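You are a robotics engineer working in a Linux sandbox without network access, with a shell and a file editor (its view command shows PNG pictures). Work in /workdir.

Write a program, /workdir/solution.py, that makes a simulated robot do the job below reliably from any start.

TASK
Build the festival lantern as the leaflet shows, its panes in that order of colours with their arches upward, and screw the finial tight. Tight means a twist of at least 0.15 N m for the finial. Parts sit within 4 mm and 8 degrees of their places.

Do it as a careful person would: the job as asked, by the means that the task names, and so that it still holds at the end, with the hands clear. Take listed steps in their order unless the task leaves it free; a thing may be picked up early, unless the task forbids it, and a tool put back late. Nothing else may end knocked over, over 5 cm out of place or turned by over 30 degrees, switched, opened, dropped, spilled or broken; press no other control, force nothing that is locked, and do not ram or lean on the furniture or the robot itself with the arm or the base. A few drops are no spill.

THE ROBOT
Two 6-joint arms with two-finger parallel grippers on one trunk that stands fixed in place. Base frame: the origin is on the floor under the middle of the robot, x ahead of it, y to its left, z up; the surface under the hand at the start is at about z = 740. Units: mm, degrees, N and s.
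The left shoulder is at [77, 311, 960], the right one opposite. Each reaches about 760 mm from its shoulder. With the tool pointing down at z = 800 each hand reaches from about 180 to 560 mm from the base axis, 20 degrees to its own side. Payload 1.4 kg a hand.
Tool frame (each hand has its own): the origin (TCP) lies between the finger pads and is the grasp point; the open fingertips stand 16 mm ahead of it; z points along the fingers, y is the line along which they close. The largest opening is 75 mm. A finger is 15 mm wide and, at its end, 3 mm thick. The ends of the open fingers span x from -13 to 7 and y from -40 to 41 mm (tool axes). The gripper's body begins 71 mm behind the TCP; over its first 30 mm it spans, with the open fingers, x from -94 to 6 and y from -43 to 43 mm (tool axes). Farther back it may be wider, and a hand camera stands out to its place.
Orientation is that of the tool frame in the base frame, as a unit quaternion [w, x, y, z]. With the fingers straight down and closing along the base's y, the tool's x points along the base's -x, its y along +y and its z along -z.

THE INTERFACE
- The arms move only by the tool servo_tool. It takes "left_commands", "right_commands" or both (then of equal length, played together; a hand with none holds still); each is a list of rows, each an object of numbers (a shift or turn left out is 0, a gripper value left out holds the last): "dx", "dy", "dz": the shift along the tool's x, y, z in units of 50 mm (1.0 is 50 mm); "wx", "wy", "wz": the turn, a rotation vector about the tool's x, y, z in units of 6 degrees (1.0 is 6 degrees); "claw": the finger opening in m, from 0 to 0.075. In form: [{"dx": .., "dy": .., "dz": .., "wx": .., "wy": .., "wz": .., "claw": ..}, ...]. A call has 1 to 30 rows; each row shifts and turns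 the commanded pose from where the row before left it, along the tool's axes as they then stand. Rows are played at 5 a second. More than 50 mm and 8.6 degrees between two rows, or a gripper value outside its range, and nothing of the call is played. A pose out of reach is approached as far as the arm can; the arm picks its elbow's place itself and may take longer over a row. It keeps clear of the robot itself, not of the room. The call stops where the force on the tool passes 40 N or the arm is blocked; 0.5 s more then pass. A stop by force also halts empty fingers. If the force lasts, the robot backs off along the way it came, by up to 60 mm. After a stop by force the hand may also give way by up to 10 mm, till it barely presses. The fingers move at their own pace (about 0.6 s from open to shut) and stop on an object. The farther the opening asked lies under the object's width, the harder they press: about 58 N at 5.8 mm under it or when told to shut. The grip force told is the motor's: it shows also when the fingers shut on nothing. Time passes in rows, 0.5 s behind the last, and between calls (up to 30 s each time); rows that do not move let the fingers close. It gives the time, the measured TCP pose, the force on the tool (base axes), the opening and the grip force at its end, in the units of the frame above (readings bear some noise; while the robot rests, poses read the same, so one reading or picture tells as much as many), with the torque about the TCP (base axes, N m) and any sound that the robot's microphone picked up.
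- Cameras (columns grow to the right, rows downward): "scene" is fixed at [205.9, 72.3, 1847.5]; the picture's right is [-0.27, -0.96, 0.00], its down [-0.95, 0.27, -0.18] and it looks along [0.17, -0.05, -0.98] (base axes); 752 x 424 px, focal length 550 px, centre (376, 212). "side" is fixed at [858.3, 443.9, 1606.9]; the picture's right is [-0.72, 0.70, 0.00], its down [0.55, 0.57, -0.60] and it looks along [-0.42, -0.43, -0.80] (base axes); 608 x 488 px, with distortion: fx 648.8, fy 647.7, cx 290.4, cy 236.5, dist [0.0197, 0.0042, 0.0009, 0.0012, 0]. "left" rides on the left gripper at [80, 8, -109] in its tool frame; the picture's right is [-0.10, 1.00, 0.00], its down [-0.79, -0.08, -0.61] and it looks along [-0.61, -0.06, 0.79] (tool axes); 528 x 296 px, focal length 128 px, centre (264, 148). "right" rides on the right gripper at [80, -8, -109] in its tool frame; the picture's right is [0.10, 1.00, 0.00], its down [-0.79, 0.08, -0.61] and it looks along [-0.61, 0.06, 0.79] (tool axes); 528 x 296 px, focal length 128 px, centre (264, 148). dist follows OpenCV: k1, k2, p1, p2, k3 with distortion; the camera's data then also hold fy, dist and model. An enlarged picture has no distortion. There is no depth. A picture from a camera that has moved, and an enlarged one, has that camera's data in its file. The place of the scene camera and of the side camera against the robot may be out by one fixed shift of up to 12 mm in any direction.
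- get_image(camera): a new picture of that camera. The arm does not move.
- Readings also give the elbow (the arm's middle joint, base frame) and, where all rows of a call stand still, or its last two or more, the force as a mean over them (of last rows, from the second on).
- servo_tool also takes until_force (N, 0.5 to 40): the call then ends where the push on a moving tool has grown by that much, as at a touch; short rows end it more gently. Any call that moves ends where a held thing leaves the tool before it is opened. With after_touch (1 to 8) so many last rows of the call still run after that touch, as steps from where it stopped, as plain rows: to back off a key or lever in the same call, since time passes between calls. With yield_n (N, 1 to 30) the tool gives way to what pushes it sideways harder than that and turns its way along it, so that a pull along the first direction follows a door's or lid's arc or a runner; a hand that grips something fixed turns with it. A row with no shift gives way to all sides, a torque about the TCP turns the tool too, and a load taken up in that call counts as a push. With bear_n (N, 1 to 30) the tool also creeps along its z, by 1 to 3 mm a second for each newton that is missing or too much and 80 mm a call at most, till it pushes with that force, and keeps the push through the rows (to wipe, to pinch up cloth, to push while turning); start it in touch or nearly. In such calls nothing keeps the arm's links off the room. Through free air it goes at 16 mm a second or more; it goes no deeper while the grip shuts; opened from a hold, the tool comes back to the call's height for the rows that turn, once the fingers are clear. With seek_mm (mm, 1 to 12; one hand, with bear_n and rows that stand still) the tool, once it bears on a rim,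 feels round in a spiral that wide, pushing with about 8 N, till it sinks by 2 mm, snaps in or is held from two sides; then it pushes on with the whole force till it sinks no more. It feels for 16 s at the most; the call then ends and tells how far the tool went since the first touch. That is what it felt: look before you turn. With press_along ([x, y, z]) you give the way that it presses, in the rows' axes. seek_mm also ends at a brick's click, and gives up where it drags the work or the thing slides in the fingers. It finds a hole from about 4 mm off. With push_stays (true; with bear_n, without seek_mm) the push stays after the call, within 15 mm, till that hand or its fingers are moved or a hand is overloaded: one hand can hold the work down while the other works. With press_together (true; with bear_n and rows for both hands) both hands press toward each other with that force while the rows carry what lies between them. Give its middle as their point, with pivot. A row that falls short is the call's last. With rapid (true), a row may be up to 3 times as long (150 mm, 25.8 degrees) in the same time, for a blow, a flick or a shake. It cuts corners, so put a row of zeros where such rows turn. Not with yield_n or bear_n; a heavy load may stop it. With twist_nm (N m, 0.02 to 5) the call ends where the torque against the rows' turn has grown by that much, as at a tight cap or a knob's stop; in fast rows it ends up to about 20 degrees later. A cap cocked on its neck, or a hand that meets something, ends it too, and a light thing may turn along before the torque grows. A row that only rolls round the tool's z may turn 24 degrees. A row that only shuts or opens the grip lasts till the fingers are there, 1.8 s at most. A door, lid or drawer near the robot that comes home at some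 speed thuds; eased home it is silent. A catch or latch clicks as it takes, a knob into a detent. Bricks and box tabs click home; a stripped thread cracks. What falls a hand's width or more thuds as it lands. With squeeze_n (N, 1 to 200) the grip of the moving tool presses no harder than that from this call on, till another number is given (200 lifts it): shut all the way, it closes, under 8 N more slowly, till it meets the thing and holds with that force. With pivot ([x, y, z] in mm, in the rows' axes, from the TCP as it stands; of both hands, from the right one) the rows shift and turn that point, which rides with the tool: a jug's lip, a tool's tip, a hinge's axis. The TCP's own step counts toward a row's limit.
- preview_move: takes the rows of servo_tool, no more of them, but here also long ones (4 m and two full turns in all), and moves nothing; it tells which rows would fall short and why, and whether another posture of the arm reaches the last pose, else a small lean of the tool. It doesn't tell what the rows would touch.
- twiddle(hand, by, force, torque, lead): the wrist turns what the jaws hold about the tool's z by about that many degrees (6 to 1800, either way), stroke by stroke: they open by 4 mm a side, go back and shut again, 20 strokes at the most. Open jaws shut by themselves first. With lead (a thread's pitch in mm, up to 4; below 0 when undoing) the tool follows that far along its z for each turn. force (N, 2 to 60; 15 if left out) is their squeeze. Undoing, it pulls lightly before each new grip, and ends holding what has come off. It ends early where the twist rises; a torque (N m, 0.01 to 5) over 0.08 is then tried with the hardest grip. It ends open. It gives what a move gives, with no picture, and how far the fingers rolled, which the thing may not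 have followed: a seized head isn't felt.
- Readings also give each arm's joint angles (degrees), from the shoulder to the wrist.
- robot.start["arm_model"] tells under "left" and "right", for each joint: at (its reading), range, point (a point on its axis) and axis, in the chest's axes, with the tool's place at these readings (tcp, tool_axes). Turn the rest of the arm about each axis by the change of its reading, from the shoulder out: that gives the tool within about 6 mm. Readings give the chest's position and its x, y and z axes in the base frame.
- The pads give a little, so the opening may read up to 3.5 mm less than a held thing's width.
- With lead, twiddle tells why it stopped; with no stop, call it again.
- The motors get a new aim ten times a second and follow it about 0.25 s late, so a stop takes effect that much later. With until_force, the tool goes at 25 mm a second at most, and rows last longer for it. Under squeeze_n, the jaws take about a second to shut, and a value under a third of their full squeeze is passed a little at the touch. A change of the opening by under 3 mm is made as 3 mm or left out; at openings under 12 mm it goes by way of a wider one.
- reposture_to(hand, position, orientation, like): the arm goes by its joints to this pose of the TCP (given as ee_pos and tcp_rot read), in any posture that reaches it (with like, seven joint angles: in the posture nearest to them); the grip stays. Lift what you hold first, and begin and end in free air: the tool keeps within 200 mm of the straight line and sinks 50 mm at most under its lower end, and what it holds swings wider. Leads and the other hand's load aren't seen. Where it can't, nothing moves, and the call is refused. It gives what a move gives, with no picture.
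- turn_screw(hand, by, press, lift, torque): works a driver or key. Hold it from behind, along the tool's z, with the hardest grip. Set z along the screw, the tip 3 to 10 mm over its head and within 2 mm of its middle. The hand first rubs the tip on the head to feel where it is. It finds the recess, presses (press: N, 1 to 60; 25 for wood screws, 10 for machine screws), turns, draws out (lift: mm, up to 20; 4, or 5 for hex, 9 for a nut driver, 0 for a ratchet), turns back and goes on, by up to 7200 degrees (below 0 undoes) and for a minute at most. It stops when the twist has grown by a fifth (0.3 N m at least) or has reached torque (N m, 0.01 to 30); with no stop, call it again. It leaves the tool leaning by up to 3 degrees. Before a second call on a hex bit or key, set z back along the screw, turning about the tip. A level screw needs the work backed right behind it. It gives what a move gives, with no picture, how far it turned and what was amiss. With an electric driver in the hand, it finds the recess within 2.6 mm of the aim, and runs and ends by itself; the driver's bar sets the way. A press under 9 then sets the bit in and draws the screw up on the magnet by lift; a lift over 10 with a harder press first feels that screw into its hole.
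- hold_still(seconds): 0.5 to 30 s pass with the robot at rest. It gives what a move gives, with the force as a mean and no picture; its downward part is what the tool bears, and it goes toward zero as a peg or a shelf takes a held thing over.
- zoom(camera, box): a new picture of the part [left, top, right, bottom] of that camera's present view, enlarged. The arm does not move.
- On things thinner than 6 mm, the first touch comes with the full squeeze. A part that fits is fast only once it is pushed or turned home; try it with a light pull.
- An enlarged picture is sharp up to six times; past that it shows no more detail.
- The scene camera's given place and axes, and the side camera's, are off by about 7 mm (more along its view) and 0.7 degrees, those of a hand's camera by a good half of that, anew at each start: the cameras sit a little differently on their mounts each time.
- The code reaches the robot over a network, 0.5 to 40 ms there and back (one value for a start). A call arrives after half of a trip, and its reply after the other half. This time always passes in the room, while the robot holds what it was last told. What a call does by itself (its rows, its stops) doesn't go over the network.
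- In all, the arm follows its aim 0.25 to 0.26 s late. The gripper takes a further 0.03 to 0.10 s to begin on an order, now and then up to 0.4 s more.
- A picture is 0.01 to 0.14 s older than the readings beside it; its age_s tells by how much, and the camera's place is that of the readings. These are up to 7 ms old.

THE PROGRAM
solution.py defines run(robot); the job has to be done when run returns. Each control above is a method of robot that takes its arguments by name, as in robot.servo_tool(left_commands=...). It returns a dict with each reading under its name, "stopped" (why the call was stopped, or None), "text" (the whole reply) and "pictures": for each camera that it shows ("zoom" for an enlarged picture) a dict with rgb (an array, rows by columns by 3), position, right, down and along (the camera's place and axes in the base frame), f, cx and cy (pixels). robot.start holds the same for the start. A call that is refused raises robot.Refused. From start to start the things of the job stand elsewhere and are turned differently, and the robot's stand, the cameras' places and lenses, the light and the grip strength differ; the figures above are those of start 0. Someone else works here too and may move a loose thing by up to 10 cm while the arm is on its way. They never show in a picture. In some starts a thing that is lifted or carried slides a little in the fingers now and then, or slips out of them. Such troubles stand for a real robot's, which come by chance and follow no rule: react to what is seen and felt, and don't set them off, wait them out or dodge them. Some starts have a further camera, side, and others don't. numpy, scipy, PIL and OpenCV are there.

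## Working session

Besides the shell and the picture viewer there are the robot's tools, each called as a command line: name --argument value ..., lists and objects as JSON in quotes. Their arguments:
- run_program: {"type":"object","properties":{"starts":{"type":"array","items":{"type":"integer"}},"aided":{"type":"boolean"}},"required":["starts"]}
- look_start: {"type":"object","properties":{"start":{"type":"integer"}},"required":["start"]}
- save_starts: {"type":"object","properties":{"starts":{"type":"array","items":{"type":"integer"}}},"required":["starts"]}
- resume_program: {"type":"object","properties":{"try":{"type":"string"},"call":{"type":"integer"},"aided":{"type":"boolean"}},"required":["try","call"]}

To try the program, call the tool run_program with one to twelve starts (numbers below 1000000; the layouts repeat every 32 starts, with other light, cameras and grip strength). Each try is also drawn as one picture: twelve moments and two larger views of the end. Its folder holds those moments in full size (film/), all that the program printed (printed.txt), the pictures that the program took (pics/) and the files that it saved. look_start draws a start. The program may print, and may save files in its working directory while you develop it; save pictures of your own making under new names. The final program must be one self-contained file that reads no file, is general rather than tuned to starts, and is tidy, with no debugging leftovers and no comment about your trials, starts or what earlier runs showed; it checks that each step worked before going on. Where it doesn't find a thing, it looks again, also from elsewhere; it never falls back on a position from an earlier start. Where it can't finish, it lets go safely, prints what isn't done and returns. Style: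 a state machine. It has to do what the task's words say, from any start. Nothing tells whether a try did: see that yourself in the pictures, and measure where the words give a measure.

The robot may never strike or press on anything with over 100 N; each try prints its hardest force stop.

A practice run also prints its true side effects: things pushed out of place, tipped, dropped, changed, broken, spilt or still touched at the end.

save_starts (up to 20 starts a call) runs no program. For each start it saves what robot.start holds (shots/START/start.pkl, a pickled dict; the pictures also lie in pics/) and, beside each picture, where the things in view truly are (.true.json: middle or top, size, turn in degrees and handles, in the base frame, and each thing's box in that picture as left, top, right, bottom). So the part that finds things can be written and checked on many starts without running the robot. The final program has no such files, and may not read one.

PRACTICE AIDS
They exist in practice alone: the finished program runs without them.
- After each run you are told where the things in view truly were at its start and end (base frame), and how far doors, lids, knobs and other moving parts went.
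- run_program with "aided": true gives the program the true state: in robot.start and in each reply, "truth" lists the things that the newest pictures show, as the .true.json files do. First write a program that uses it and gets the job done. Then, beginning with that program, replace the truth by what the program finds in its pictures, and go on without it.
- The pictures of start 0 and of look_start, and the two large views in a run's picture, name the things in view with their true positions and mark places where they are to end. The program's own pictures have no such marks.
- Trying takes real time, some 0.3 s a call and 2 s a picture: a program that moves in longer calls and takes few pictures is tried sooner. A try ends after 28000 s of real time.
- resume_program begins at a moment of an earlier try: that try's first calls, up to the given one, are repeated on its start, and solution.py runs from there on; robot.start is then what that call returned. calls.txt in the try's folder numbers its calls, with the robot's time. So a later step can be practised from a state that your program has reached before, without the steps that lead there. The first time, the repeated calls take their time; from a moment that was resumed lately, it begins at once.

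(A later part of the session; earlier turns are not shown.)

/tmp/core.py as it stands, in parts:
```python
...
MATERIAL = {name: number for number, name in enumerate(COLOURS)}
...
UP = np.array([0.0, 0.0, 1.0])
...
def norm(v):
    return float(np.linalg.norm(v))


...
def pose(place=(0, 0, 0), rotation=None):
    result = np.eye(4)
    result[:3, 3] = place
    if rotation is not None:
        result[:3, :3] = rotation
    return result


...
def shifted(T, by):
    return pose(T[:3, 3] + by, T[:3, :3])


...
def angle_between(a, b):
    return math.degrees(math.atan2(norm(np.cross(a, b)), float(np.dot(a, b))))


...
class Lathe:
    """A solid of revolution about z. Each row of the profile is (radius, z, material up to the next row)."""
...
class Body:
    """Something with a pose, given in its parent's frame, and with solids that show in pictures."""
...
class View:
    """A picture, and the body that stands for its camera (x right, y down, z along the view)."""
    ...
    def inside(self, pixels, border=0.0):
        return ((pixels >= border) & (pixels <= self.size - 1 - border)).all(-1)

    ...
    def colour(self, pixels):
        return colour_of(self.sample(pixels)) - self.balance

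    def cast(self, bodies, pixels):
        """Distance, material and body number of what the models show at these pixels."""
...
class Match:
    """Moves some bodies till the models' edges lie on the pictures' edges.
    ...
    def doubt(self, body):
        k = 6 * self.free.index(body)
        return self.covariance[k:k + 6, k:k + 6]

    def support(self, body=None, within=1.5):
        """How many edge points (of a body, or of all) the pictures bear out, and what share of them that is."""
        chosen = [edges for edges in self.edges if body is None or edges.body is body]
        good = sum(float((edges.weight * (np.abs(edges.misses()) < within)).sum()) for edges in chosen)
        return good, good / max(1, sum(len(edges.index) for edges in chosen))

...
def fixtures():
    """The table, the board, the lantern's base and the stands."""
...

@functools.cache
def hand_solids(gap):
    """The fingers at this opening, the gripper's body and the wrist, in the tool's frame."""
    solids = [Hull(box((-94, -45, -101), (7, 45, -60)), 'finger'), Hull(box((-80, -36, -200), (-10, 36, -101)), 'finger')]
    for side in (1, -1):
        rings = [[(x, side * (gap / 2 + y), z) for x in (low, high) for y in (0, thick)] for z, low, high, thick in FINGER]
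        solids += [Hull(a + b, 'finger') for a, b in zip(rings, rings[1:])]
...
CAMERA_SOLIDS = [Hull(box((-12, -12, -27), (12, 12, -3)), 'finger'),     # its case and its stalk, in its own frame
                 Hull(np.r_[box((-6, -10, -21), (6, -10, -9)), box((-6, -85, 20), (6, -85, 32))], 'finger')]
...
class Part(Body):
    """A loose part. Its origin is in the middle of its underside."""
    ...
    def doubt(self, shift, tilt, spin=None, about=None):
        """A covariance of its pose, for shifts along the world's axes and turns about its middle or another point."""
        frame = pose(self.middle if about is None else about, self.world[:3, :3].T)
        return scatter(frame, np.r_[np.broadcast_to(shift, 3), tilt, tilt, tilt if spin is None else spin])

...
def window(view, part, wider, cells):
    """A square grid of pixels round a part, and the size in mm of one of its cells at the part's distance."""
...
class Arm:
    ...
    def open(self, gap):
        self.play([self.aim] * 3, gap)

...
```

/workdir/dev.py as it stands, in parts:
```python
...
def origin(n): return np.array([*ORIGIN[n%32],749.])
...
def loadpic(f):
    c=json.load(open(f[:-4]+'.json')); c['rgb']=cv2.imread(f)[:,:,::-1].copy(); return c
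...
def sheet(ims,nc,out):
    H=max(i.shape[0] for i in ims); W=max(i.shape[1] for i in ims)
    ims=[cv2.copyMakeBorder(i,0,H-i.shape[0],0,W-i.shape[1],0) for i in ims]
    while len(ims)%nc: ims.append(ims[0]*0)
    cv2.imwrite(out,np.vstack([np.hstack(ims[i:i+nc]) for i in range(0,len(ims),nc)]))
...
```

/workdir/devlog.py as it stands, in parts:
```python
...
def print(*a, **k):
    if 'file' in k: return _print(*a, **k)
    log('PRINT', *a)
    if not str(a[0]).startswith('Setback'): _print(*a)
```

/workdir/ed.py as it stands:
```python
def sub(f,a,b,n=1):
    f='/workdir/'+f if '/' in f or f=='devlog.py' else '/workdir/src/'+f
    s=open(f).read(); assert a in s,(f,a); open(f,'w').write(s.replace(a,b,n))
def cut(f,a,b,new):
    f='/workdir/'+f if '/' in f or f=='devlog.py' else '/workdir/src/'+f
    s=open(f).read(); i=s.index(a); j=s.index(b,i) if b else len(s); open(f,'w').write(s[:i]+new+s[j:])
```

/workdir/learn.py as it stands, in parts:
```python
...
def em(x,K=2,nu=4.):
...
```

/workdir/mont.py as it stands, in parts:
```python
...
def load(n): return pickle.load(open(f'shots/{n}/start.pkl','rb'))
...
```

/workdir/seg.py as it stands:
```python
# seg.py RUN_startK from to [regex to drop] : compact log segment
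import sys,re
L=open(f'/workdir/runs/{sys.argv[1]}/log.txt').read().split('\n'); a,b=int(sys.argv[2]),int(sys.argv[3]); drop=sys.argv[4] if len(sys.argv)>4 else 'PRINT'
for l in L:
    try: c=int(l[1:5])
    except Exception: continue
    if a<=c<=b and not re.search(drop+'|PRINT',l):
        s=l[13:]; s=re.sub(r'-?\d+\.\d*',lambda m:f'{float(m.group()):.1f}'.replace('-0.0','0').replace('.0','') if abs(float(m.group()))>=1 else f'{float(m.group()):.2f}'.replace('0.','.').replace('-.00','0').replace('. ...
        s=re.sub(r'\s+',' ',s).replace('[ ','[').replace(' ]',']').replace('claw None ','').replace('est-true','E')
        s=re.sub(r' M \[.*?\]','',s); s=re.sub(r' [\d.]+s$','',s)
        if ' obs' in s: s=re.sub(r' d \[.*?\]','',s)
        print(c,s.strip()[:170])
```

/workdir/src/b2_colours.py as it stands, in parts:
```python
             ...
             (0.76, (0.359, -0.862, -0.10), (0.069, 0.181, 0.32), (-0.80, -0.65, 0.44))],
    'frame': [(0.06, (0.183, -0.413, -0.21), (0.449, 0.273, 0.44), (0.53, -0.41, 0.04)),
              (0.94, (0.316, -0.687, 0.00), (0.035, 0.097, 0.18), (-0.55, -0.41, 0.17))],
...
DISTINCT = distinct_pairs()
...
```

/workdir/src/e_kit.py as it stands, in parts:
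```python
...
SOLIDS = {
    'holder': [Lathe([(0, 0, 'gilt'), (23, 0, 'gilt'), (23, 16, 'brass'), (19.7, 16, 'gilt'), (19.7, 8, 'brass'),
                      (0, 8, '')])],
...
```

```bash
cd /workdir && python3 seg.py 034_start35 925 1000 'obs' | head -70
```

```text
927 pink [-27.6 48.2 16.1] ax[.03 -.10] | E [-1.6 .16 .05] tilt 3 moved [.83 .36 -.01 -.05 .13 -1.9] sup 30/.35
927 STATE choose pink
927 STATE plan green
927 take l at [-25 352 0] tilt20 w4 c2.9 q[-12 55 57 64 110 77] | put l at [-56 -1 16] tilt20 w4 c4.8 q[25 55 54 63 71 -62]
927 STATE fetch green
928 play l n15 claw 18 tcp [-25.7 343.1 162.6] err [1.2 -.50 1.9] .13 F [.70 .20 .10] gap 18.2
930 green [-25.5 352.4 -.05] ax[-1.2 .04] | E [-.47 -.61 -.06] tilt 2 moved [.15 0 0 .02 1.1 -.04] sup 36/.94
931 play l n5 tcp [-27.3 343.7 123.3] err [1 .15 1.4] .44 F [1.5 .90 -.30] gap 18.2
933 green [-25.5 352.4 -.05] ax[-1.4 .06] | E [-.56 -.59 -.06] tilt 2 moved [-.05 0 0 .03 .19 .15] sup 38/.86
934 play l n6 tcp [-27.1 349.2 91.5] err [1.5 -.14 2.3] .52 F [.20 -.70 .90] gap 18.2
936 green [-25.4 352.4 -.04] ax[-1.5 .17] | E [-.57 -.48 -.06] tilt 2 moved [-.07 -.03 0 .11 .11 .11] sup 42/.82
937 play l n2 tcp [-26.9 349.6 90.8] err [2.4 -.07 1.7] .42 F [-2.4 -.30 0] gap 18.2
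939 green [-25.4 352.4 -.04] ax[-1.5 .25] | E [-.48 -.39 -.05] tilt 2 moved [-.05 -.03 0 .08 -.05 .12] sup 40/.79
940 play l n6 claw 0 {'squeeze_n': 30} tcp [-27.8 348.5 89.9] err [1.7 -.86 .81] .33 F [.80 0 -.50] gap 3.2
941 play l n5 tcp [-26.9 349 106.4] err [.99 -.42 -.30] .27 F [.20 .60 -1.1] gap 3.2
942 play l n5 tcp [-27 349.4 123.7] err [.91 -.27 .30] .17 F [.40 .40 -.70] gap 3.2
944 green [-23.9 353.5 33.2] ax[-2.2 .03] | E [-.52 .50 -.80] tilt 2 moved [.08 -.32 .10 -.23 -.10 .03] sup 62/.89
944 STATE carry green
945 STOPPED stopped in row 13 (left hand): the held thing left the tool; the commanded pose is now the measured one
945 play l n45 tcp [-36 200 179.9] err [39.1 195.9 56.4] 106.7 F [1.2 .40 -1.2] gap 0
945 SETBACK carry the left arm was stopped: stopped in row 13 (left hand): the held thing left the tool; the commanded pose is now the measured one
945 STATE recover green
945 STATE recover green
945 STATE search green
951 play l n23 tcp [-379.3 431.3 249.3] err [-.28 .87 -.64] .26 F [1.4 1 .20] gap 0
952 play r n24 tcp [-378.7 -572.1 251.9] err [-.98 -.19 .49] .35 F [1 .10 1] gap 74.9
959 FIND True green [-101.2 175.5 .92] ax[3.6 -7.7] | E [5.5 -4.3 20.4] tilt 90 1s
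959 STATE plan green
959 take l at [-101 175 1] tilt23 w4 c1.3 q[13 36 91 45 111 45] | put l at [-56 -2 16] tilt20 w4 c4.8 q[24 55 53 63 71 -63]
959 STATE fetch green
960 play l n22 claw 18 tcp [-102.4 155.7 160.6] err [-.83 -.57 -.05] .32 F [.40 .40 -.20] gap 17.9
962 FIND False green [-101.2 175.5 .92] ax[3.6 -7.7] | E [5.5 -4.3 20.4] tilt 90 0s near
962 SETBACK fetch the green is not where it was
962 STATE recover green
962 STATE recover green
962 STATE search green
965 STATE plan green
965 take l at [-102 176 6] tilt37 w4 c1.4 q[19 24 113 24 122 52] | put l at [-56 -1 16] tilt20 w4 c4.8 q[24 55 53 63 71 -63]
965 STATE fetch green
966 play l n6 claw 18 tcp [-130.2 149 162] err [-.93 .50 -.58] .21 F [.90 -1.3 .50] gap 17.9
968 green [-102.3 176.4 6] ax[-13.9 -12.1] | E [-8.7 -6.7 23.7] tilt 90 moved [.14 .20 .19 -2 2 -2.3] sup 59/.78
969 play l n5 tcp [-135 149.3 120.5] err [-.22 .19 .63] .18 F [.50 .20 .30] gap 17.9
971 green [-101.1 174.6 5.8] ax[-16.1 -9.2] | E [-9.2 -6.3 23.5] tilt 90 moved [-2.1 .18 -.03 -.05 3.7 1.6] sup 57/.61
972 play l n5 tcp [-128.8 157.7 90.9] err [.16 -.50 1.5] .21 F [0 .20 .60] gap 17.9
974 green [-99.8 172.7 5.9] ax[-17.9 -6.7] | E [-9.2 -6.4 23.4] tilt 90 moved [-2.4 .11 .01 .09 3 .06] sup 39/.38
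974 SETBACK fetch the green is not where it was
974 STATE recover green
974 STATE recover green
974 STATE search green
977 STATE plan green
977 take l at [-100 175 12] tilt60 w4 c2.5 q[30 19 140 -15 141 53] | put l at [-56 -1 16] tilt20 w4 c4.8 q[24 55 54 63 71 -63]
977 STATE fetch green
978 play l n13 claw 18 tcp [-165.1 135 147.6] err [-.49 -.48 .19] .32 F [.80 -.40 0] gap 17.9
980 green [-99.3 176 12.5] ax[-31.9 -19.7] | E [-19.2 -12.8 22.1] tilt 90 moved [.22 -.87 -.17 -.90 -.53 -.25] sup 30/.70
981 play l n5 tcp [-165.7 134.8 105.9] err [-.80 -.17 .62] .45 F [.30 0 .60] gap 17.9
983 green [-99.8 176.5 12.4] ax[-31.6 -19.8] | E [-19.6 -12.4 22.1] tilt 90 moved [.72 .05 .02 .10 -.28 .43] sup 22/.40
983 SETBACK fetch the green is not where it was
983 STATE recover green
983 STATE recover green
983 STATE search green
986 STATE plan green
986 take l at [-99 174 17] tilt38 w4 c9.7 q[35 24 138 1 123 -115] | put l at [-56 -1 16] tilt20 w4 c4.8 q[24 55 54 63 71 -63]
986 STATE fetch green
988 play l n34 claw 18 tcp [-171.2 130.7 138.3] err [.13 .38 .52] .27 F [-.20 -.90 .40] gap 17.9
990 FIND False green [-99.2 174.3 17.1] ax[-41.2 -25.5] | E [-26.1 -18.8 17.1] tilt 90 0s near
990 SETBACK fetch the green is not where it was
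990 STATE recover green
990 STATE recover green
990 STATE search green
995 play l n35 tcp [-378.9 434.3 253] err [-.55 .85 .10] .07 F [.10 0 -1.3] gap 17.9
```

```bash
cd /workdir && python3 seg.py 034_start32 200 236 'obs' | head -50; cat src/c_solids.py
```

```text
201 pillar [57.9 -32 26.2] ax[.38 .32] | E [.29 .26 .17] tilt 1 moved [-.37 -.79 .15 -.58 .26 0] sup 131/.83
202 play r n5 tcp [57.6 -33.6 95.1] err [.20 -2.5 1.6] .34 F [.30 -.40 4.6] gap 13.8
205 pillar [57.3 -32.8 16.4] ax[1.1 .85] | E [.32 -.01 .36] tilt 1 moved [-.46 -.88 .04 -.64 .33 0] sup 109/.75
205 STATE release pillar
208 pillar [57.6 -32.9 16] ax[.73 .83] | E [.32 -.14 -.02] tilt 1 moved [-.14 .01 -.01 .14 .10 0] sup 135/.73
209 play r n2 tcp [57.5 -33.3 95.5] err [.37 -1.8 .80] .27 F [-.90 -.80 3] gap 13.8
212 pillar [57.7 -32.9 16] ax[.74 .73] | E [.38 -.27 -.03] tilt 1 moved [-.11 .01 -.02 .02 -.32 -.01] sup 136/.74
213 play r n2 tcp [57.4 -33.2 95.7] err [.06 -1.6 .13] .28 F [-1.7 .20 .80] gap 13.8
216 pillar [57.7 -33 16] ax[.95 .62] | E [.60 -.44 -.01] tilt 1 moved [-.06 -.02 0 .07 .02 0] sup 135/.72
217 play r n2 tcp [57.4 -33.6 96] err [-.17 -1.9 .04] .52 F [-1.7 -.30 .50] gap 13.8
220 pillar [57.8 -33.1 16.1] ax[1.1 .55] | E [-.16 -.64 -.91] tilt 1 moved [.08 -.08 .10 -.25 .12 0] sup 139/.75
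221 play r n2 tcp [57.4 -33.5 95.6] err [-.12 -1.8 -.56] .42 F [.80 .50 -.20] gap 13.8
224 pillar [57.8 -33.1 16] ax[.91 .44] | E [.65 .31 0] tilt 1 moved [.09 -.20 0 -.08 -.07 0] sup 134/.73
225 play r n2 tcp [57.5 -33.8 95.5] err [-.02 -2.1 -.57] .42 F [.30 -.10 1] gap 13.8
228 pillar [57.8 -33 16] ax[.88 .42] | E [.62 .35 -.01] tilt 1 moved [.10 -.20 -.01 -.27 -.27 -.01] sup 138/.75
229 play r n2 tcp [57.4 -32.9 95.3] err [-.21 -1.4 -.67] .34 F [-1.8 -.40 -.20] gap 13.8
230 play r n3 claw 30.4 tcp [60.2 -35.1 98.3] err [2.6 -3.7 2.4] .99 F [.40 -.30 -.40] gap 29.8
231 TEXT heard: thud, thud
231 play r n5 tcp [52.4 -40.2 129.1] err [.96 -1.7 -1.4] .35 F [.30 .40 -1.4] gap 29.8
231 STATE check pillar
234 pillar [57.7 -32.7 16] ax[.11 -.08] | E [8.8 -177.8 16] tilt 0 moved [-.13 -.01 0 -.01 .12 0] sup 0/0
234 SETBACK check the pillar does not sit in its place
234 STATE recover pillar
234 STATE recover pillar
234 STATE search pillar

# ---------------------------------------------------------------------------- solids

def spread(counts, first=0.5):
    """For so many samples on each of several curves: each sample's curve and its share of the way along it."""
    i = np.repeat(np.arange(len(counts)), counts)
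    return i, (np.arange(len(i)) - (np.cumsum(counts) - counts)[i] + first) / counts[i]


def rings(circles, spacing):
    """Points round level circles, each given as (x, y, z, radius)."""
    i, share = spread(np.ceil(2 * math.pi * circles[:, 3] / spacing + 0.1).astype(int))
    return circles[i, :3] + circles[i, 3:] * np.c_[np.cos(2 * math.pi * share), np.sin(2 * math.pi * share), 0 * share]


class Lathe:
    """A solid of revolution about z. Each row of the profile is (radius, z, material up to the next row)."""

    def __init__(self, profile, at=(0, 0, 0)):
        self.at = np.array(at, float)
        self.r = np.array([row[0] for row in profile], float)
        self.z = np.array([row[1] for row in profile], float)
        for i in range(1, len(self.z)):
            if abs(self.z[i] - self.z[i - 1]) < 1e-3:
                self.z[i] = self.z[i - 1] + 1e-3
        self.material = np.array([MATERIAL[row[2]] for row in profile[:-1]])
        self.slope = np.diff(self.r) / np.diff(self.z)
        self.middle = self.at + [0, 0, (self.z.min() + self.z.max()) / 2]
        self.reach = math.hypot(self.r.max(), np.ptp(self.z) / 2)
        rims = self.r > 0.2
        self.circles = np.c_[self.at + np.outer(self.z[rims], UP), self.r[rims]]

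    def lines(self, eye):
        """The outlines of the side faces as seen from eye."""
        eye = eye - self.at
        far = math.hypot(eye[0], eye[1]) + 1e-9
        cosine = (self.r[:-1] + self.slope * (eye[2] - self.z[:-1])) / far
        i = np.flatnonzero(np.abs(cosine) < 1)
        half = np.arccos(cosine[i])
        around = math.atan2(eye[1], eye[0]) + np.r_[half, -half]
        i = np.r_[i, i]
        ends = [np.c_[self.r[k] * np.cos(around), self.r[k] * np.sin(around), self.z[k]] for k in (i, i + 1)]
        return np.stack(ends, 1) + self.at

    def skin(self, spacing):
        """Points all over the surface."""
        i, share = spread(np.ceil(np.hypot(np.diff(self.r), np.diff(self.z)) / spacing).astype(int), 0.0)
        r, z = (np.r_[each[i] + share * np.diff(each)[i], each[-1]] for each in (self.r, self.z))
        return rings(np.c_[self.at + np.outer(z, UP), r], spacing)

    def hit(self, eye, rays):
        """Distance and material of the first face that each ray meets."""
        eye = eye - self.at
        start = -rays @ eye
        o = eye + start[:, None] * rays
        dz, oz = rays[:, 2:], o[:, 2:]
        radius = self.r[:-1] + self.slope * (oz - self.z[:-1])
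        a = (rays[:, :2] ** 2).sum(1)[:, None] - (self.slope * dz) ** 2
        b = (o[:, :2] * rays[:, :2]).sum(1)[:, None] - radius * self.slope * dz
        c = (o[:, :2] ** 2).sum(1)[:, None] - radius ** 2
        with np.errstate(invalid='ignore', divide='ignore'):
            root = np.sqrt(b * b - a * c)
            t = np.stack([(-b - root) / a, (-b + root) / a])
            share = (oz + t * dz - self.z[:-1]) / np.diff(self.z)
            t = t + start[:, None]
            t = np.where((share >= 0) & (share <= 1) & (t > 0), t, np.inf).min(0)
        return t.min(1), self.material[t.argmin(1)]


class Hull:
    """A convex solid, with round holes (x, y, radius) right through it along z."""

    def __init__(self, points, material, faces=(), holes=()):
        """faces lists (direction, material) for faces that differ from the rest."""
        points = np.array(points, float)
        hull = ConvexHull(points)
        _, first, face = np.unique(np.round(hull.equations, 4) + 0.0, axis=0, return_index=True, return_inverse=True)
        self.planes = hull.equations[first]
        self.corners, self.triangles = points[hull.vertices], points[hull.simplices]
        self.material = np.full(len(first), MATERIAL[material])
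        for direction, name in faces:
            self.material[self.planes[:, :3] @ unit(direction) > 0.99] = MATERIAL[name]
        pairs = {tuple(sorted(np.delete(corners, k)))
                 for i, corners in enumerate(hull.simplices) for k in range(3)
                 if face[i] != face[hull.neighbors[i, k]]}
        self.edges = points[np.array(sorted(pairs))]
        self.middle = (points.min(0) + points.max(0)) / 2
        self.reach = np.linalg.norm(points - self.middle, axis=1).max()
        self.holes = holes
        self.circles = np.array([[x, y, z, r] for x, y, r in holes
                                 for z in (points[:, 2].min(), points[:, 2].max())]).reshape(-1, 4)

    def lines(self, eye):
        return self.edges

    def skin(self, spacing):
        """Points along all edges, and fewer over the faces."""
        def along(starts, ends, step):
            i, share = spread(np.ceil(np.linalg.norm(ends - starts, axis=1) / step + 1e-6).astype(int), 0.0)
            return i, starts[i] + share[:, None] * (ends - starts)[i]

        i, feet = along(self.triangles[:, 0], self.triangles[:, 1], 2 * spacing)
        faces = along(feet, self.triangles[i, 2], 2 * spacing)[1]
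        faces = faces[np.unique(np.round(faces / (2 * spacing)), axis=0, return_index=True)[1]]
        for x, y, r in self.holes:
            faces = faces[np.hypot(faces[:, 0] - x, faces[:, 1] - y) > r]
        return np.r_[self.corners, along(self.edges[:, 0], self.edges[:, 1], spacing)[1], faces, rings(self.circles, spacing)]

    def hit(self, eye, rays):
        towards = rays @ self.planes[:, :3].T
        with np.errstate(invalid='ignore', divide='ignore'):
            t = -(self.planes[:, :3] @ eye + self.planes[:, 3]) / towards
        entries = np.where(towards < 0, t, -np.inf)
        enter, leave = entries.max(1), np.where(towards > 0, t, np.inf).min(1)
        material = self.material[entries.argmax(1)]
        for x, y, r in self.holes:
            o = eye[:2] - [x, y]
            a, b = (rays[:, :2] ** 2).sum(1) + 1e-12, rays[:, :2] @ o
            root = np.sqrt(np.maximum(b * b - a * (o @ o - r * r), 0))
            inside = (enter > (-b - root) / a) & (enter < (-b + root) / a)
            enter = np.where(inside, (-b + root) / a, enter)
            material = np.where(inside, MATERIAL['bore' if r < 10 else 'wood side'], material)
        return np.where((enter < leave) & (enter > 0), enter, np.inf), material


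def box(low, high):
    return np.array(list(itertools.product(*zip(low, high))), float)


def hexagon(apothem, z):
    return [polar(apothem / math.cos(math.pi / 6), 30 + 60 * k, z) for k in range(6)]


class Body:
    """Something with a pose, given in its parent's frame, and with solids that show in pictures."""

    blur = 0.0      # by what share its size in a picture may differ from the model's

    def __init__(self, name, solids=(), T=None, parent=None):
        self.name, self.solids, self.parent = name, list(solids), parent
        self.T = np.eye(4) if T is None else T

    @property
    def world(self):
        return self.T if self.parent is None else self.parent.world @ self.T

    def rides_on(self, other):
        return self is other or (self.parent is not None and self.parent.rides_on(other))

    def attach(self, parent):
        world = self.world
        self.parent = parent
        self.T = world if parent is None else inverse(parent.world) @ world
```

```bash
cd /workdir && cat dev.py learn.py t_find.py ed.py; ls col_*.pkl s006.pkl; ls runs/034_start41/pics | head -5; ls runs/034_start41/pics | wc -l; du -sh runs; df -h . | tail -1
```

```text
import os, pickle, json, glob, sys, time
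_src=''.join(open(f).read() for f in sorted(glob.glob('/workdir/src/*.py')))
open('/tmp/core.py','w').write(_src)
exec(compile(_src,'/tmp/core.py','exec'))
np.set_printoptions(precision=2, suppress=True, linewidth=200)
ORIGIN={0:(465,-30),1:(465,20),2:(465,-80),3:(565,70),4:(465,-30),5:(465,20),6:(515,20),7:(515,-80),8:(465,-80),9:(415,-30),10:(465,-30),11:(515,20)}
def origin(n): return np.array([*ORIGIN[n%32],749.])
def q2R(q): return Rotation.from_quat([q[1],q[2],q[3],q[0]]).as_matrix()
def loadpic(f):
    c=json.load(open(f[:-4]+'.json')); c['rgb']=cv2.imread(f)[:,:,::-1].copy(); return c
def cam_pose(c):
    u,_,v=np.linalg.svd(np.array([c['right'],c['down'],c['along']],float).T); return pose(c['position'],u@v)
def overlay(view,scene,scale=2,match=None,spacing=3,only=None):
    im=cv2.resize(view.rgb[:,:,::-1],None,fx=scale,fy=scale,interpolation=cv2.INTER_CUBIC)
    eye=view.camera.world[:3,3]
    for b in only or scene:
        if not b.solids: continue
        loc,d=view.outline(b,spacing); P=carry(b.world,loc); px=view.project(P); i=np.flatnonzero(view.inside(px))
        if not len(i): continue
        al=unit(view.project(P[i]+.01*d[i]@b.world[:3,:3].T)-px[i]); n=al[:,::-1]*[1,-1]
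        dep,_,_=view.cast(scene,np.r_[px[i]-.004*n,px[i]+.004*n]); ok=np.abs(dep.reshape(2,-1).min(0)-np.linalg.norm(P[i]-eye,axis=1))<1.2
        for p in px[i][ok]:
            q=np.round((p+.5)*scale-.5).astype(int); im[q[1]:q[1]+1,q[0]:q[0]+1]=(0,255,0)
    if match:
        for e in match.edges:
            if e.view is view:
                for p,w,m in zip(e.found,e.weight,e.misses()):
                    if w>.3 and abs(m)>1.5: cv2.circle(im,tuple(np.round((p+.5)*scale-.5).astype(int)),1,(0,0,255),-1)
    return im
def sheet(ims,nc,out):
    H=max(i.shape[0] for i in ims); W=max(i.shape[1] for i in ims)
    ims=[cv2.copyMakeBorder(i,0,H-i.shape[0],0,W-i.shape[1],0) for i in ims]
    while len(ims)%nc: ims.append(ims[0]*0)
    cv2.imwrite(out,np.vstack([np.hstack(ims[i:i+nc]) for i in range(0,len(ims),nc)]))
def stocked():
    s=fixtures()+[Body('pillar',SOLIDS['pillar'],T.copy()) for T in PILLAR_STANDS]
    return s+[Body(c,SOLIDS[c],T.copy()) for c,T in zip(['pink','blue','blue','green','green','pink'],PANE_STANDS)]
def wide_of(run,o):
    "the wide picture that belongs to an observation record"
    best=None
    for f in glob.glob(f'/workdir/runs/{run}/pics/*_{o["side"]}.json'):
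        d=norm(np.array(json.load(open(f))['position'])-carry(o['read'],[80,8 if o['side']=='left' else -8,-109]))
        if best is None or d<best[0]: best=(d,f[:-5]+'.png')
    return View(loadpic(best[1]),Body('c',T=o['tool']@o['mount']),o['bal'])
# learns the colour table from labelled views; samples cached in col_*.pkl
from dev import *
def samples(v,scene,out,stride=2,cap=250,rng=np.random.default_rng(0)):
    px=np.mgrid[2:v.size[1]-2:stride,2:v.size[0]-2:stride][::-1].transpose(1,2,0).astype(float); dep,m,own=v.cast(scene,px.reshape(-1,2)); m=m.reshape(px.shape[:2]); own=own.reshape(m.shape)
    P=(v.camera.world[:3,3]+v.rays(px)*np.nan_to_num(dep,posinf=0).reshape(m.shape)[...,None]); c=v.colour(px); k=np.ones((3,3),np.uint8)
    for name,i in MATERIAL.items():
        ok=cv2.erode((m==i).astype(np.uint8),k)>0
        if name=='table': ok&=(P[...,0]<160)&(P[...,1]>-560)&(P[...,1]<440)&(P[...,0]>-222)
        if name=='finger':
            t=[b for b in scene if b.name=='t']
            ok&=(carry(inverse(t[0].world),P)[...,2]>-25)&(own==scene.index(t[0])) if t else False
        if name in('other','board','bore'): continue
        x=c[ok]
        if len(x): out.setdefault(name,[]).append(x[rng.permutation(len(x))[:cap]])
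def from006(n):
    from t_find import truth
    S=pickle.load(open('s006.pkl','rb')); R=pickle.load(open('c006.pkl','rb')); C,bal,found=S[n]; out={}; d=f'runs/006_start{n}/pics/'; tr=truth(n)
    vs=[View(loadpic(d+f),Body('c',T=C),bal) for f in('006_zoom.png','007_zoom.png','008_zoom.png')]; scene=stocked(); F=dict(found)
    if n==40: F['bead']=None
    for k in('dome','ring','candle','holder','bead','finial'):
        p=Part(k,F.get(k))
        if k in('candle','holder') and (k not in F or norm(p.centre-tr[k])>5 or p.T[2,2]<.5):
            p.T=pose(tr[k]-p.middle); Match(vs,scene+[p],{p:p.doubt(1,15)},[8,6,4,4],[p],3.)
        elif F.get(k) is None: continue
        scene.append(p)
    for v in vs: samples(v,scene,out)
    for o in R[n]:
        if o['sup'][0]<150: continue
        tool=Body('t',hand_solids(round(o['r'][o['h']+'_finger_gap'])),o['true']); cam=Body('c',T=o['mount'],parent=tool)
        if len(o['f'])>1:
            v=View(loadpic(o['f'][1]),cam,o['bal']); m=Match([v],[tool]+scene,{cam:[3,3,3,.2,.2,.2]},[24,14,8,5],[tool]) if o['r'][o['h']+'_finger_gap']<70 else None
            samples(v,scene+[tool],out,cap=150)
        samples(View(loadpic(o['f'][0]),cam,o['bal']),scene+[tool],out,cap=100)
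    return out
def em(x,K=2,nu=4.):
    o=np.argsort(x[:,2]); r=np.zeros((len(x),K)); 
    for k in range(K): r[o[k*len(x)//K:(k+1)*len(x)//K],k]=1
    u=r*0+1
    for it in range(40):
        w=r.sum(0)/len(x); M=[];Cs=[];lp=[];us=[]
        for k in range(K):
            a=r[:,k]*u[:,k]; mu=a@x/a.sum(); C=((x-mu).T*a)@(x-mu)/r[:,k].sum()+np.diag([.012,.014,.06])**2; d=np.einsum('ni,ij,nj->n',x-mu,np.linalg.inv(C),x-mu)
            lp.append(np.log(w[k]+1e-9)-.5*np.linalg.slogdet(C)[1]-(nu+3)/2*np.log1p(d/nu)); us.append((nu+3)/(nu+d)); M.append(mu); Cs.append(C)
        lp=np.array(lp).T; u=np.array(us).T; r=np.exp(lp-lp.max(1,keepdims=True)); r/=r.sum(1,keepdims=True)
    return w,M,Cs
FIXED={'other':['(0.50, (0.160, -0.200, -0.60), (0.150, 0.150, 0.60), (-0.60, 0.00, 0.00))','(0.50, (0.150, -0.200, 0.45), (0.070, 0.090, 0.35), (-0.60, 0.00, 0.00))'],
 'board':['(0.60, (0.290, -0.400, -1.00), (0.040, 0.060, 0.30), (-0.30, 0.00, 0.00))','(0.40, (0.280, -0.380, -0.30), (0.040, 0.060, 0.30), (-0.30, 0.00, 0.00))'],
 'bore':['(0.60, (0.540, -0.320, -2.10), (0.160, 0.150, 0.40), (-0.50, 0.30, -0.40))','(0.40, (0.550, -0.450, -1.40), (0.140, 0.250, 0.35), (-0.50, 0.00, 0.00))']}
def write():
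    A={}
    for f in glob.glob('col_*.pkl'):
        for o in pickle.load(open(f,'rb')):
            for k,v in o.items(): A.setdefault(k,[]).extend(v)
    lines=[]
    for k in MATERIAL:
        if k in FIXED:
            head=f"    '{k}': ["; lines.append(head+FIXED[k][0]+',\n'+' '*len(head)+FIXED[k][1]+'],'); continue
        x=np.concatenate(A[k]); x=x[np.random.default_rng(0).permutation(len(x))[:20000]]; w,M,Cs=em(x); rows=[]
        for wi,mu,C in zip(w,M,Cs):
            s=np.sqrt(np.diag(C)); c=C/np.outer(s,s); rows.append('(%.2f, (%.3f, %.3f, %.2f), (%.3f, %.3f, %.2f), (%.2f, %.2f, %.2f))'%(wi,*mu,*s,c[0,1],c[0,2],c[1,2]))
        head=f"    '{k}': ["; lines.append(head+rows[0]+',\n'+' '*len(head)+rows[1]+'],'); print(k,len(x),end='; ')
    return '\n'.join(lines)
if __name__=='__main__':
    if 'old' in sys.argv:
        from multiprocessing import Pool
        pickle.dump(Pool(2).map(from006,[32,33,34,35,38,39,40,41]),open('col_006.pkl','wb'))
    t=write(); open('table.txt','w').write(t); print()
    s=open('src/b2_colours.py').read(); a=s.index('COLOURS = {')+12; b=s.index('\n}'); open('src/b2_colours.py','w').write(s[:a]+t+s[b:])
from dev import *
def truth(n):
    d={}
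    for cam in ('scene','side','left','right'):
        for t in json.load(open(f'shots/{n%32}/pics/000_{cam}.true.json'))['things']: d[t['name'].split()[-1]]=np.array(t['centre'])-origin(n)
    return d
def one(n):
    d=f'runs/006_start{n}/pics/'; P=[loadpic(d+f) for f in('004_scene.png','006_zoom.png','007_zoom.png','008_zoom.png')]; t=time.time()
    cam=Body('cam',T=cam_pose(P[0])); bal=mat_colour(P[0]['rgb']); vs=[View(p,cam,bal) for p in P]
    B=find_board(vs[0],749); cam.T=inverse(B)@cam.T; scene=stocked()
    Match(vs[:1],scene,{cam:[25,25,25,1.5,1.5,1.5]},[14,8,5]); m=Match(vs[1:],scene,{cam:[10,10,10,.6,.6,.6]},[6,4])
    L=Room(pose(origin(n)),find_leaflet(vs[0])).leaflet; scene.append(L); out=f'{n} '; tr=truth(n)
    for k in('dome','ring','candle','holder','bead','finial'):
        p=Part(k); t=time.time(); ok=find_part(vs[1:],p,scene)
        if ok:
            scene.append(p)
            out+=f'{k} {np.round(p.centre-tr.get(k,0))} t{angle_between(p.T[:3,2],UP):.0f} {time.time()-t:.0f}s; '
        else: out+=k+' MISSING; '
    ims=[]
    for p in scene[17:]:
        v=min(vs[1:],key=lambda v:np.abs((v.project(p.centre)-v.size/2)/v.size).max()); c=v.project(p.centre); s=50/(p.radius*v.f/norm(p.centre-cam.T[:3,3]))
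        ims.append(cv2.getRectSubPix(overlay(v,scene,s,only=[p],spacing=2/s),(120,120),tuple(map(float,(c+.5)*s))))
    return out,ims+[ims[0]*0]*(6-len(ims)),(cam.T,bal,[(p.name,p.T) for p in scene[17:]],L.T)
if __name__=='__main__':
    from multiprocessing import Pool
    N=[32,33,34,35,38,39,40,41]; R=Pool(2).map(one,N); print('\n'.join(r[0] for r in R)); sheet(sum([r[1] for r in R],[]),12,'v/a.png'); pickle.dump(dict(zip(N,[r[2] for r in R])),open('s006.pkl','wb'))
def sub(f,a,b,n=1):
    f='/workdir/'+f if '/' in f or f=='devlog.py' else '/workdir/src/'+f
    s=open(f).read(); assert a in s,(f,a); open(f,'w').write(s.replace(a,b,n))
def cut(f,a,b,new):
    f='/workdir/'+f if '/' in f or f=='devlog.py' else '/workdir/src/'+f
    s=open(f).read(); i=s.index(a); j=s.index(b,i) if b else len(s); open(f,'w').write(s[:i]+new+s[j:])
col_006.pkl
s006.pkl
000_left.json
000_left.png
000_right.json
000_right.png
000_scene.json
998
6.0G	runs
/dev/vda        252G  7.5G   74G  10% /
```

```bash
cd /workdir
cat > h1.py <<'E'
from dev import *
ims=[]
for n in (32,34,35,39,41,43):
    run=f'034_start{n}'; O=pickle.load(open(f'runs/{run}/obs.pkl','rb'))
    sel=[o for o in O if any(o['parts'][i][0]=='holder' for i in o['free'])]
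    for o in (sel[2],sel[len(sel)//2+1],sel[-1]):
        im=cv2.imread(f'runs/{run}/o{o["n"]:03d}.jpg'); z=im[:,528:1056]; ims.append(cv2.resize(z[:,90:440],None,fx=.75,fy=.75,interpolation=cv2.INTER_AREA)); cv2.putText(ims[-1],f'{n} o{o["n"]}',(3,14),0,.45,(255,255,255))
sheet(ims,6,'v/a.png')
E
python3 h1.py; ls runs/034_start41/pics | sed -n 13,40p | tr '\n' ' '
```

```text
006_zoom.json 006_zoom.png 007_zoom.json 007_zoom.png 008_zoom.json 008_zoom.png 009_zoom.json 009_zoom.png 010_zoom.json 010_zoom.png 011_zoom.json 011_zoom.png 014_left.json 014_left.png 015_zoom.json 015_zoom.png 016_zoom.json 016_zoom.png 017_left.json 017_left.png 018_zoom.json 018_zoom.png 020_left.json 020_left.png 021_zoom.json 021_zoom.png 024_left.json 024_left.png 
```

View /workdir/v/a.png

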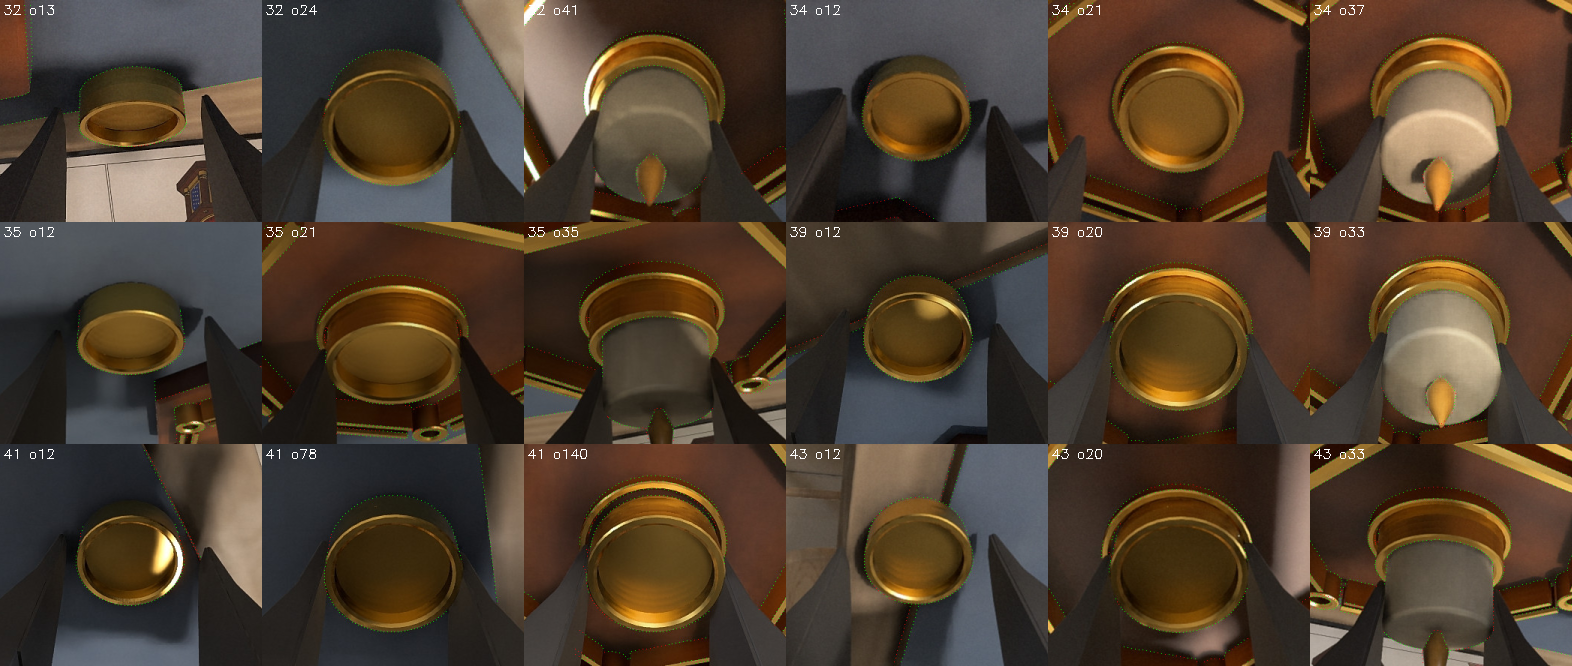

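```bash
cd /workdir && cat >> dev.py <<'E'
def rebuild(run,O,k):
    "views, scene and parts of observation k"
    o=O[k]; n=len(o['cams']); d=f'/workdir/runs/{run}/pics/'; tools=[]
    def hand(o):
        t=Body('hand',hand_solids(round(o['gap'])),o['tool'].copy()); c=Body('cam',CAMERA_SOLIDS,o['mount'].copy(),t); tools.extend([t,c]); return c
    c=hand(o); vs=[]
    for j in range(n):
        f=glob.glob(d+f'{o["call"]-n+1+j:03d}_*.png')[0]
        if j==2: w=[p for p in O[:k] if p['side']!=o['side']][-1]; vs.append(View(loadpic(f),hand(w),w['bal']))
        else: vs.append(View(loadpic(f),c,o['bal']))
    parts=[Part(n,T.copy(),s) for n,T,s,_ in o['parts']]; F=fixtures()
    if 'base' in o: F[2].T=o['base']
    return vs,F+parts+tools,parts
def true_of(o,n,name):
    t=o['truth']; t=t['things'] if isinstance(t,dict) else t
    return [dict(x,c=np.array(x['centre'])-origin(n)) for x in t if name in x['name'].split()[-1]]
E
cat > h1.py <<'E'
from dev import *
prof=[(0,0,'other'),(23,0,'mat'),(23,16,'table'),(19.7,16,'board'),(19.7,8,'wood'),(0,8,'')]
names={'mat':'outer','table':'rim','board':'inner','wood':'floor'}; A={}
for n in (32,34,35,39,41,43):
    run=f'034_start{n}'; O=pickle.load(open(f'runs/{run}/obs.pkl','rb')); B={}
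    for k,o in enumerate(O):
        if [o['parts'][i][0] for i in o['free']]!=['holder']: continue
        vs,scene,parts=rebuild(run,O,k); p=parts[o['free'][0]]; t=true_of(o,n,'holder')
        if not t or norm(t[0]['c']-p.centre)>1.3: continue
        p.solids=[Lathe(prof)]
        for v in vs[1:]:
            px,_=window(v,p,1.1,120); dep,m,own=v.cast(scene,px.reshape(-1,2)); m=np.where(own==scene.index(p),m,-1).reshape(120,120); c=v.colour(px)
            for a,b in names.items():
                ok=(cv2.erode((m==MATERIAL[a]).astype(np.uint8),np.ones((3,3),np.uint8))>0)&v.inside(px); x=c[ok]
                if len(x): B.setdefault(b,[]).append(x[np.random.permutation(len(x))[:200]])
    for b,x in B.items():
        x=np.concatenate(x); A.setdefault(b,[]).append(x[np.random.permutation(len(x))[:3000]]); print(n,b,len(x),*[np.percentile(x[:,i],[10,50,90]) for i in range(3)])
pickle.dump(A,open('holder.pkl','wb'))
from learn import em
for b,x in A.items():
    w,M,C=em(np.concatenate(x)); print(b,[(round(a,2),m,np.sqrt(np.diag(c))) for a,m,c in zip(w,M,C)])
E
python3 h1.py 2>&1 | cut -c1-220 | head -40
```

```text
Traceback (most recent call last):
  File "/workdir/h1.py", line 8, in <module>
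    vs,scene,parts=rebuild(run,O,k); p=parts[o['free'][0]]; t=true_of(o,n,'holder')
                   ~~~~~~~^^^^^^^^^
  File "/workdir/dev.py", line 52, in rebuild
    f=glob.glob(d+f'{o["call"]-n+1+j:03d}_*.png')[0]
      ~~~~~~~~~~~~~~~~~~~~~~~~~~~~~~~~~~~~~~~~~~~^^^
IndexError: list index out of range
```

```bash
cd /workdir && head -30 runs/034_start32/calls.txt | cut -c1-100; ls runs/034_start32/pics/*.png | xargs -n1 basename | head -30 | tr '\n' ' '; ls runs/034_start32/pics/*.png | xargs -n1 basename | sort -n | tail -3; python3 -c "
import pickle;O=pickle.load(open('runs/034_start32/obs.pkl','rb'));print([(o['n'],o['call'],len(o['cams'])) for o in O[:12]],O[-1]['call'])"
```

```text
1 0.1 s get_image
2 3.9 s servo_tool
3 8.5 s servo_tool
4 8.6 s get_image
5 8.6 s zoom
6 8.6 s zoom
7 8.7 s zoom
8 8.7 s zoom
9 8.7 s zoom
10 8.8 s zoom
11 27.1 s servo_tool
12 27.1 s get_image
13 27.1 s zoom
14 28.0 s zoom
15 28.1 s get_image
16 28.1 s zoom
17 31.5 s servo_tool
18 31.6 s get_image
19 31.6 s zoom
20 35.2 s servo_tool
21 35.2 s get_image
22 35.3 s zoom
23 40.4 s servo_tool
24 44.9 s servo_tool
25 45.0 s get_image
26 45.0 s zoom
27 45.7 s zoom
28 45.8 s get_image
29 45.8 s zoom
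30 49.0 s servo_tool
000_left.png 000_right.png 000_scene.png 000_side.png 001_scene.png 005_scene.png 006_zoom.png 007_zoom.png 008_zoom.png 009_zoom.png 010_zoom.png 011_zoom.png 014_left.png 015_zoom.png 016_zoom.png 017_left.png 018_zoom.png 020_left.png 021_zoom.png 024_left.png 025_zoom.png 029_right.png 030_zoom.png 031_zoom.png 033_right.png 034_zoom.png 036_right.png 037_zoom.png 040_right.png 041_zoom.png 942_zoom.png
944_right.png
945_zoom.png
[(1, 13, 2), (2, 16, 2), (3, 19, 2), (4, 22, 2), (5, 26, 2), (6, 29, 2), (7, 32, 2), (8, 35, 2), (9, 39, 2), (10, 50, 2), (11, 52, 2), (12, 55, 2)] 898xargs: basename: terminated by signal 13
```

```bash
cd /workdir && python3 - <<'E'
from ed import *
sub('./dev.py',"def rebuild(run,O,k):","""@functools.cache
def picmap(run):
    calls=[int(l.split()[0]) for l in open(f'/workdir/runs/{run}/calls.txt') if l.split()[3] in('zoom','get_image')]
    fs=sorted((f for f in glob.glob(f'/workdir/runs/{run}/pics/*.png') if not os.path.basename(f).startswith('000')),key=lambda f:int(os.path.basename(f).split('_')[0]))
    return dict(zip(calls,fs))
def rebuild(run,O,k):""")
sub('./dev.py',"""f=glob.glob(d+f'{o["call"]-n+1+j:03d}_*.png')[0]""","""f=picmap(run)[o['call']-n+1+j]""")
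E
python3 h1.py 2>&1 | cut -c1-220 | head -40
```

```text
32 outer 4400 [0.17 0.47 0.66] [-1.81 -0.96 -0.49] [-1.09 -0.67 -0.2 ]
32 rim 4400 [0.3  0.36 0.44] [-1.13 -0.87 -0.66] [-0.72 -0.04  0.44]
32 inner 4400 [0.47 0.55 0.62] [-2.05 -1.66 -1.19] [-1.09 -0.54 -0.2 ]
32 floor 4400 [0.34 0.4  0.46] [-1.23 -0.98 -0.86] [-0.85 -0.14  0.39]
34 outer 3000 [0.14 0.56 0.68] [-1.71 -1.23 -0.39] [-0.83 -0.51 -0.08]
34 rim 3000 [0.29 0.35 0.39] [-1.01 -0.88 -0.68] [-0.47 -0.11  0.37]
34 inner 3000 [0.45 0.51 0.57] [-1.92 -1.53 -1.13] [-1.21 -0.44  0.23]
34 floor 3000 [0.35 0.4  0.45] [-1.17 -0.99 -0.89] [-0.53 -0.22  0.07]
35 outer 3600 [0.18 0.61 0.72] [-1.81 -1.36 -0.61] [-0.96 -0.63 -0.23]
35 rim 3600 [0.31 0.35 0.37] [-0.95 -0.87 -0.74] [-0.29  0.09  0.52]
35 inner 2956 [0.46 0.54 0.59] [-1.98 -1.65 -1.25] [-0.91 -0.51 -0.16]
35 floor 3125 [0.34 0.39 0.42] [-1.07 -0.97 -0.88] [-0.33 -0.06  0.34]
39 outer 2000 [0.17 0.53 0.65] [-1.58 -1.12 -0.37] [-0.58 -0.36  0.19]
39 rim 2000 [0.3  0.35 0.4 ] [-1.03 -0.89 -0.73] [-0.43  0.09  0.44]
39 inner 2000 [0.41 0.51 0.57] [-1.93 -1.51 -1.09] [-0.78 -0.19  0.59]
39 floor 2000 [0.36 0.4  0.46] [-1.17 -1.01 -0.9 ] [-0.45 -0.1   0.13]
41 outer 38200 [0.13 0.57 0.72] [-1.55 -1.17 -0.11] [-0.95 -0.62  0.02]
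41 rim 38200 [0.11 0.35 0.43] [-1.11 -0.88 -0.1 ] [-0.74 -0.3   0.31]
41 inner 33758 [0.34 0.51 0.58] [-1.96 -1.48 -0.86] [-1.15 -0.46  0.33]
41 floor 35683 [0.12 0.41 0.49] [-1.36 -1.05 -0.09] [-0.8  -0.54 -0.11]
43 outer 3563 [0.4  0.6  0.71] [-1.76 -1.33 -0.7 ] [-1.02 -0.7  -0.04]
43 rim 3600 [0.31 0.36 0.43] [-1.11 -0.9  -0.71] [-0.79 -0.16  0.36]
43 inner 3600 [0.47 0.55 0.61] [-1.98 -1.6  -1.2 ] [-1.3  -0.55  0.08]
43 floor 3600 [0.37 0.42 0.47] [-1.25 -1.04 -0.93] [-0.74 -0.33  0.03]
outer [(np.float64(0.63), array([ 0.63, -1.44, -0.62]), array([0.07, 0.25, 0.31])), (np.float64(0.37), array([ 0.25, -0.61, -0.49]), array([0.12, 0.25, 0.31]))]
rim [(np.float64(0.07), array([ 0.31, -0.74, -0.63]), array([0.15, 0.47, 0.19])), (np.float64(0.93), array([ 0.35, -0.88, -0.02]), array([0.04, 0.11, 0.32]))]
inner [(np.float64(0.37), array([ 0.57, -1.75, -0.7 ]), array([0.04, 0.27, 0.39])), (np.float64(0.63), array([ 0.5 , -1.51, -0.34]), array([0.05, 0.28, 0.39]))]
floor [(np.float64(0.12), array([ 0.42, -1.17, -0.68]), array([0.13, 0.46, 0.17])), (np.float64(0.88), array([ 0.4 , -1.  , -0.18]), array([0.04, 0.09, 0.27]))]
```

```bash
cd /workdir && cat > h2.py <<'E'
from dev import *
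from multiprocessing import Pool
def one(n):
    run=f'034_start{n}'; O=pickle.load(open(f'runs/{run}/obs.pkl','rb')); R=[]; rng=np.random.default_rng(0)
    ks=[k for k,o in enumerate(O) if [o['parts'][i][0] for i in o['free']]==['holder']]
    for k in ks[:24]:
        o=O[k]; vs,scene,parts=rebuild(run,O,k); p=parts[o['free'][0]]; t=true_of(o,n,'holder')
        if not t: continue
        if t[0]['tilt']<1: p.T=pose(p.T[:3,3])
        p.T=shifted(p.T,t[0]['c']-p.centre+rng.normal(0,1,3)*[1,1,.7])
        m=Match(vs[1:],scene,{p:p.doubt((1.2,1.2,1),1.5)},[7,5,4],[p]); R.append([*(p.centre-t[0]['c']),*m.support(p),angle_between(p.T[:3,2],UP)-t[0]['tilt']])
    R=np.array(R); return f'{n} n{len(R)} rms {np.sqrt((R[:,:3]**2).mean(0))} cnt {np.percentile(R[:,3],[10,50])} share {np.percentile(R[:,4],[0,10,50])} tilt {np.abs(R[:,5]).mean():.1f}'
print('\n'.join(Pool(2).map(one,(32,34,35,39,41,43))))
E
python3 h2.py; python3 - <<'E'
from ed import *
sub('b2_colours.py',"    'frame': [","""    'outer gilt': [(0.63, (0.630, -1.440, -0.62), (0.070, 0.250, 0.31), (-0.30, -0.20, 0.00)),
                   (0.37, (0.200, -0.550, -0.55), (0.080, 0.170, 0.31), (-0.70, 0.00, 0.00))],
    'inner gilt': [(0.37, (0.570, -1.750, -0.70), (0.045, 0.270, 0.39), (-0.40, -0.30, 0.00)),
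                   (0.63, (0.510, -1.510, -0.34), (0.045, 0.260, 0.39), (-0.60, -0.30, 0.00))],
    'frame': [""")
cut('e_kit.py',"    'holder': [","    'candle'","""    'holder': [Lathe([(0, 0, 'gilt'), (23, 0, 'outer gilt'), (23, 16, 'gilt'), (19.7, 16, 'inner gilt'), (19.7, 8, 'gilt'),
                      (0, 8, '')])],
""")
E
python3 -c "
from dev import *
for a in ('outer gilt','inner gilt'): print(a,[b for b in MATERIAL if not DISTINCT[MATERIAL[a],MATERIAL[b]]])"; python3 h2.py
```

```text
32 n19 rms [0.7  0.6  0.41] cnt [53.67 69.28] share [0.6  0.61 0.79] tilt 0.7
34 n11 rms [0.37 0.35 0.58] cnt [61.58 66.86] share [0.58 0.62 0.78] tilt 1.0
35 n12 rms [0.35 0.41 0.37] cnt [54.82 69.69] share [0.68 0.78 0.84] tilt 0.8
39 n11 rms [0.7  0.62 0.44] cnt [63.67 85.82] share [0.8  0.84 0.9 ] tilt 0.8
41 n24 rms [0.45 0.56 0.5 ] cnt [44.12 55.26] share [0.24 0.41 0.54] tilt 0.9
43 n11 rms [0.66 0.38 0.3 ] cnt [68.44 82.9 ] share [0.58 0.61 0.82] tilt 0.9
outer gilt ['brass side', 'outer gilt', 'inner gilt']
inner gilt ['outer gilt', 'inner gilt']
32 n19 rms [0.73 0.71 0.53] cnt [ 72.54 111.16] share [0.21 0.28 0.57] tilt 0.9
34 n11 rms [0.4  0.31 0.48] cnt [115.36 152.88] share [0.44 0.45 0.61] tilt 0.7
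35 n12 rms [0.41 0.33 0.32] cnt [109.06 135.34] share [0.39 0.47 0.65] tilt 1.1
39 n11 rms [0.79 0.72 0.66] cnt [124.49 145.36] share [0.42 0.59 0.64] tilt 0.9
41 n24 rms [0.43 0.57 0.42] cnt [ 82.73 103.21] share [0.32 0.33 0.38] tilt 0.5
43 n11 rms [0.76 0.55 0.43] cnt [111.09 155.1 ] share [0.4  0.46 0.54] tilt 0.6
```

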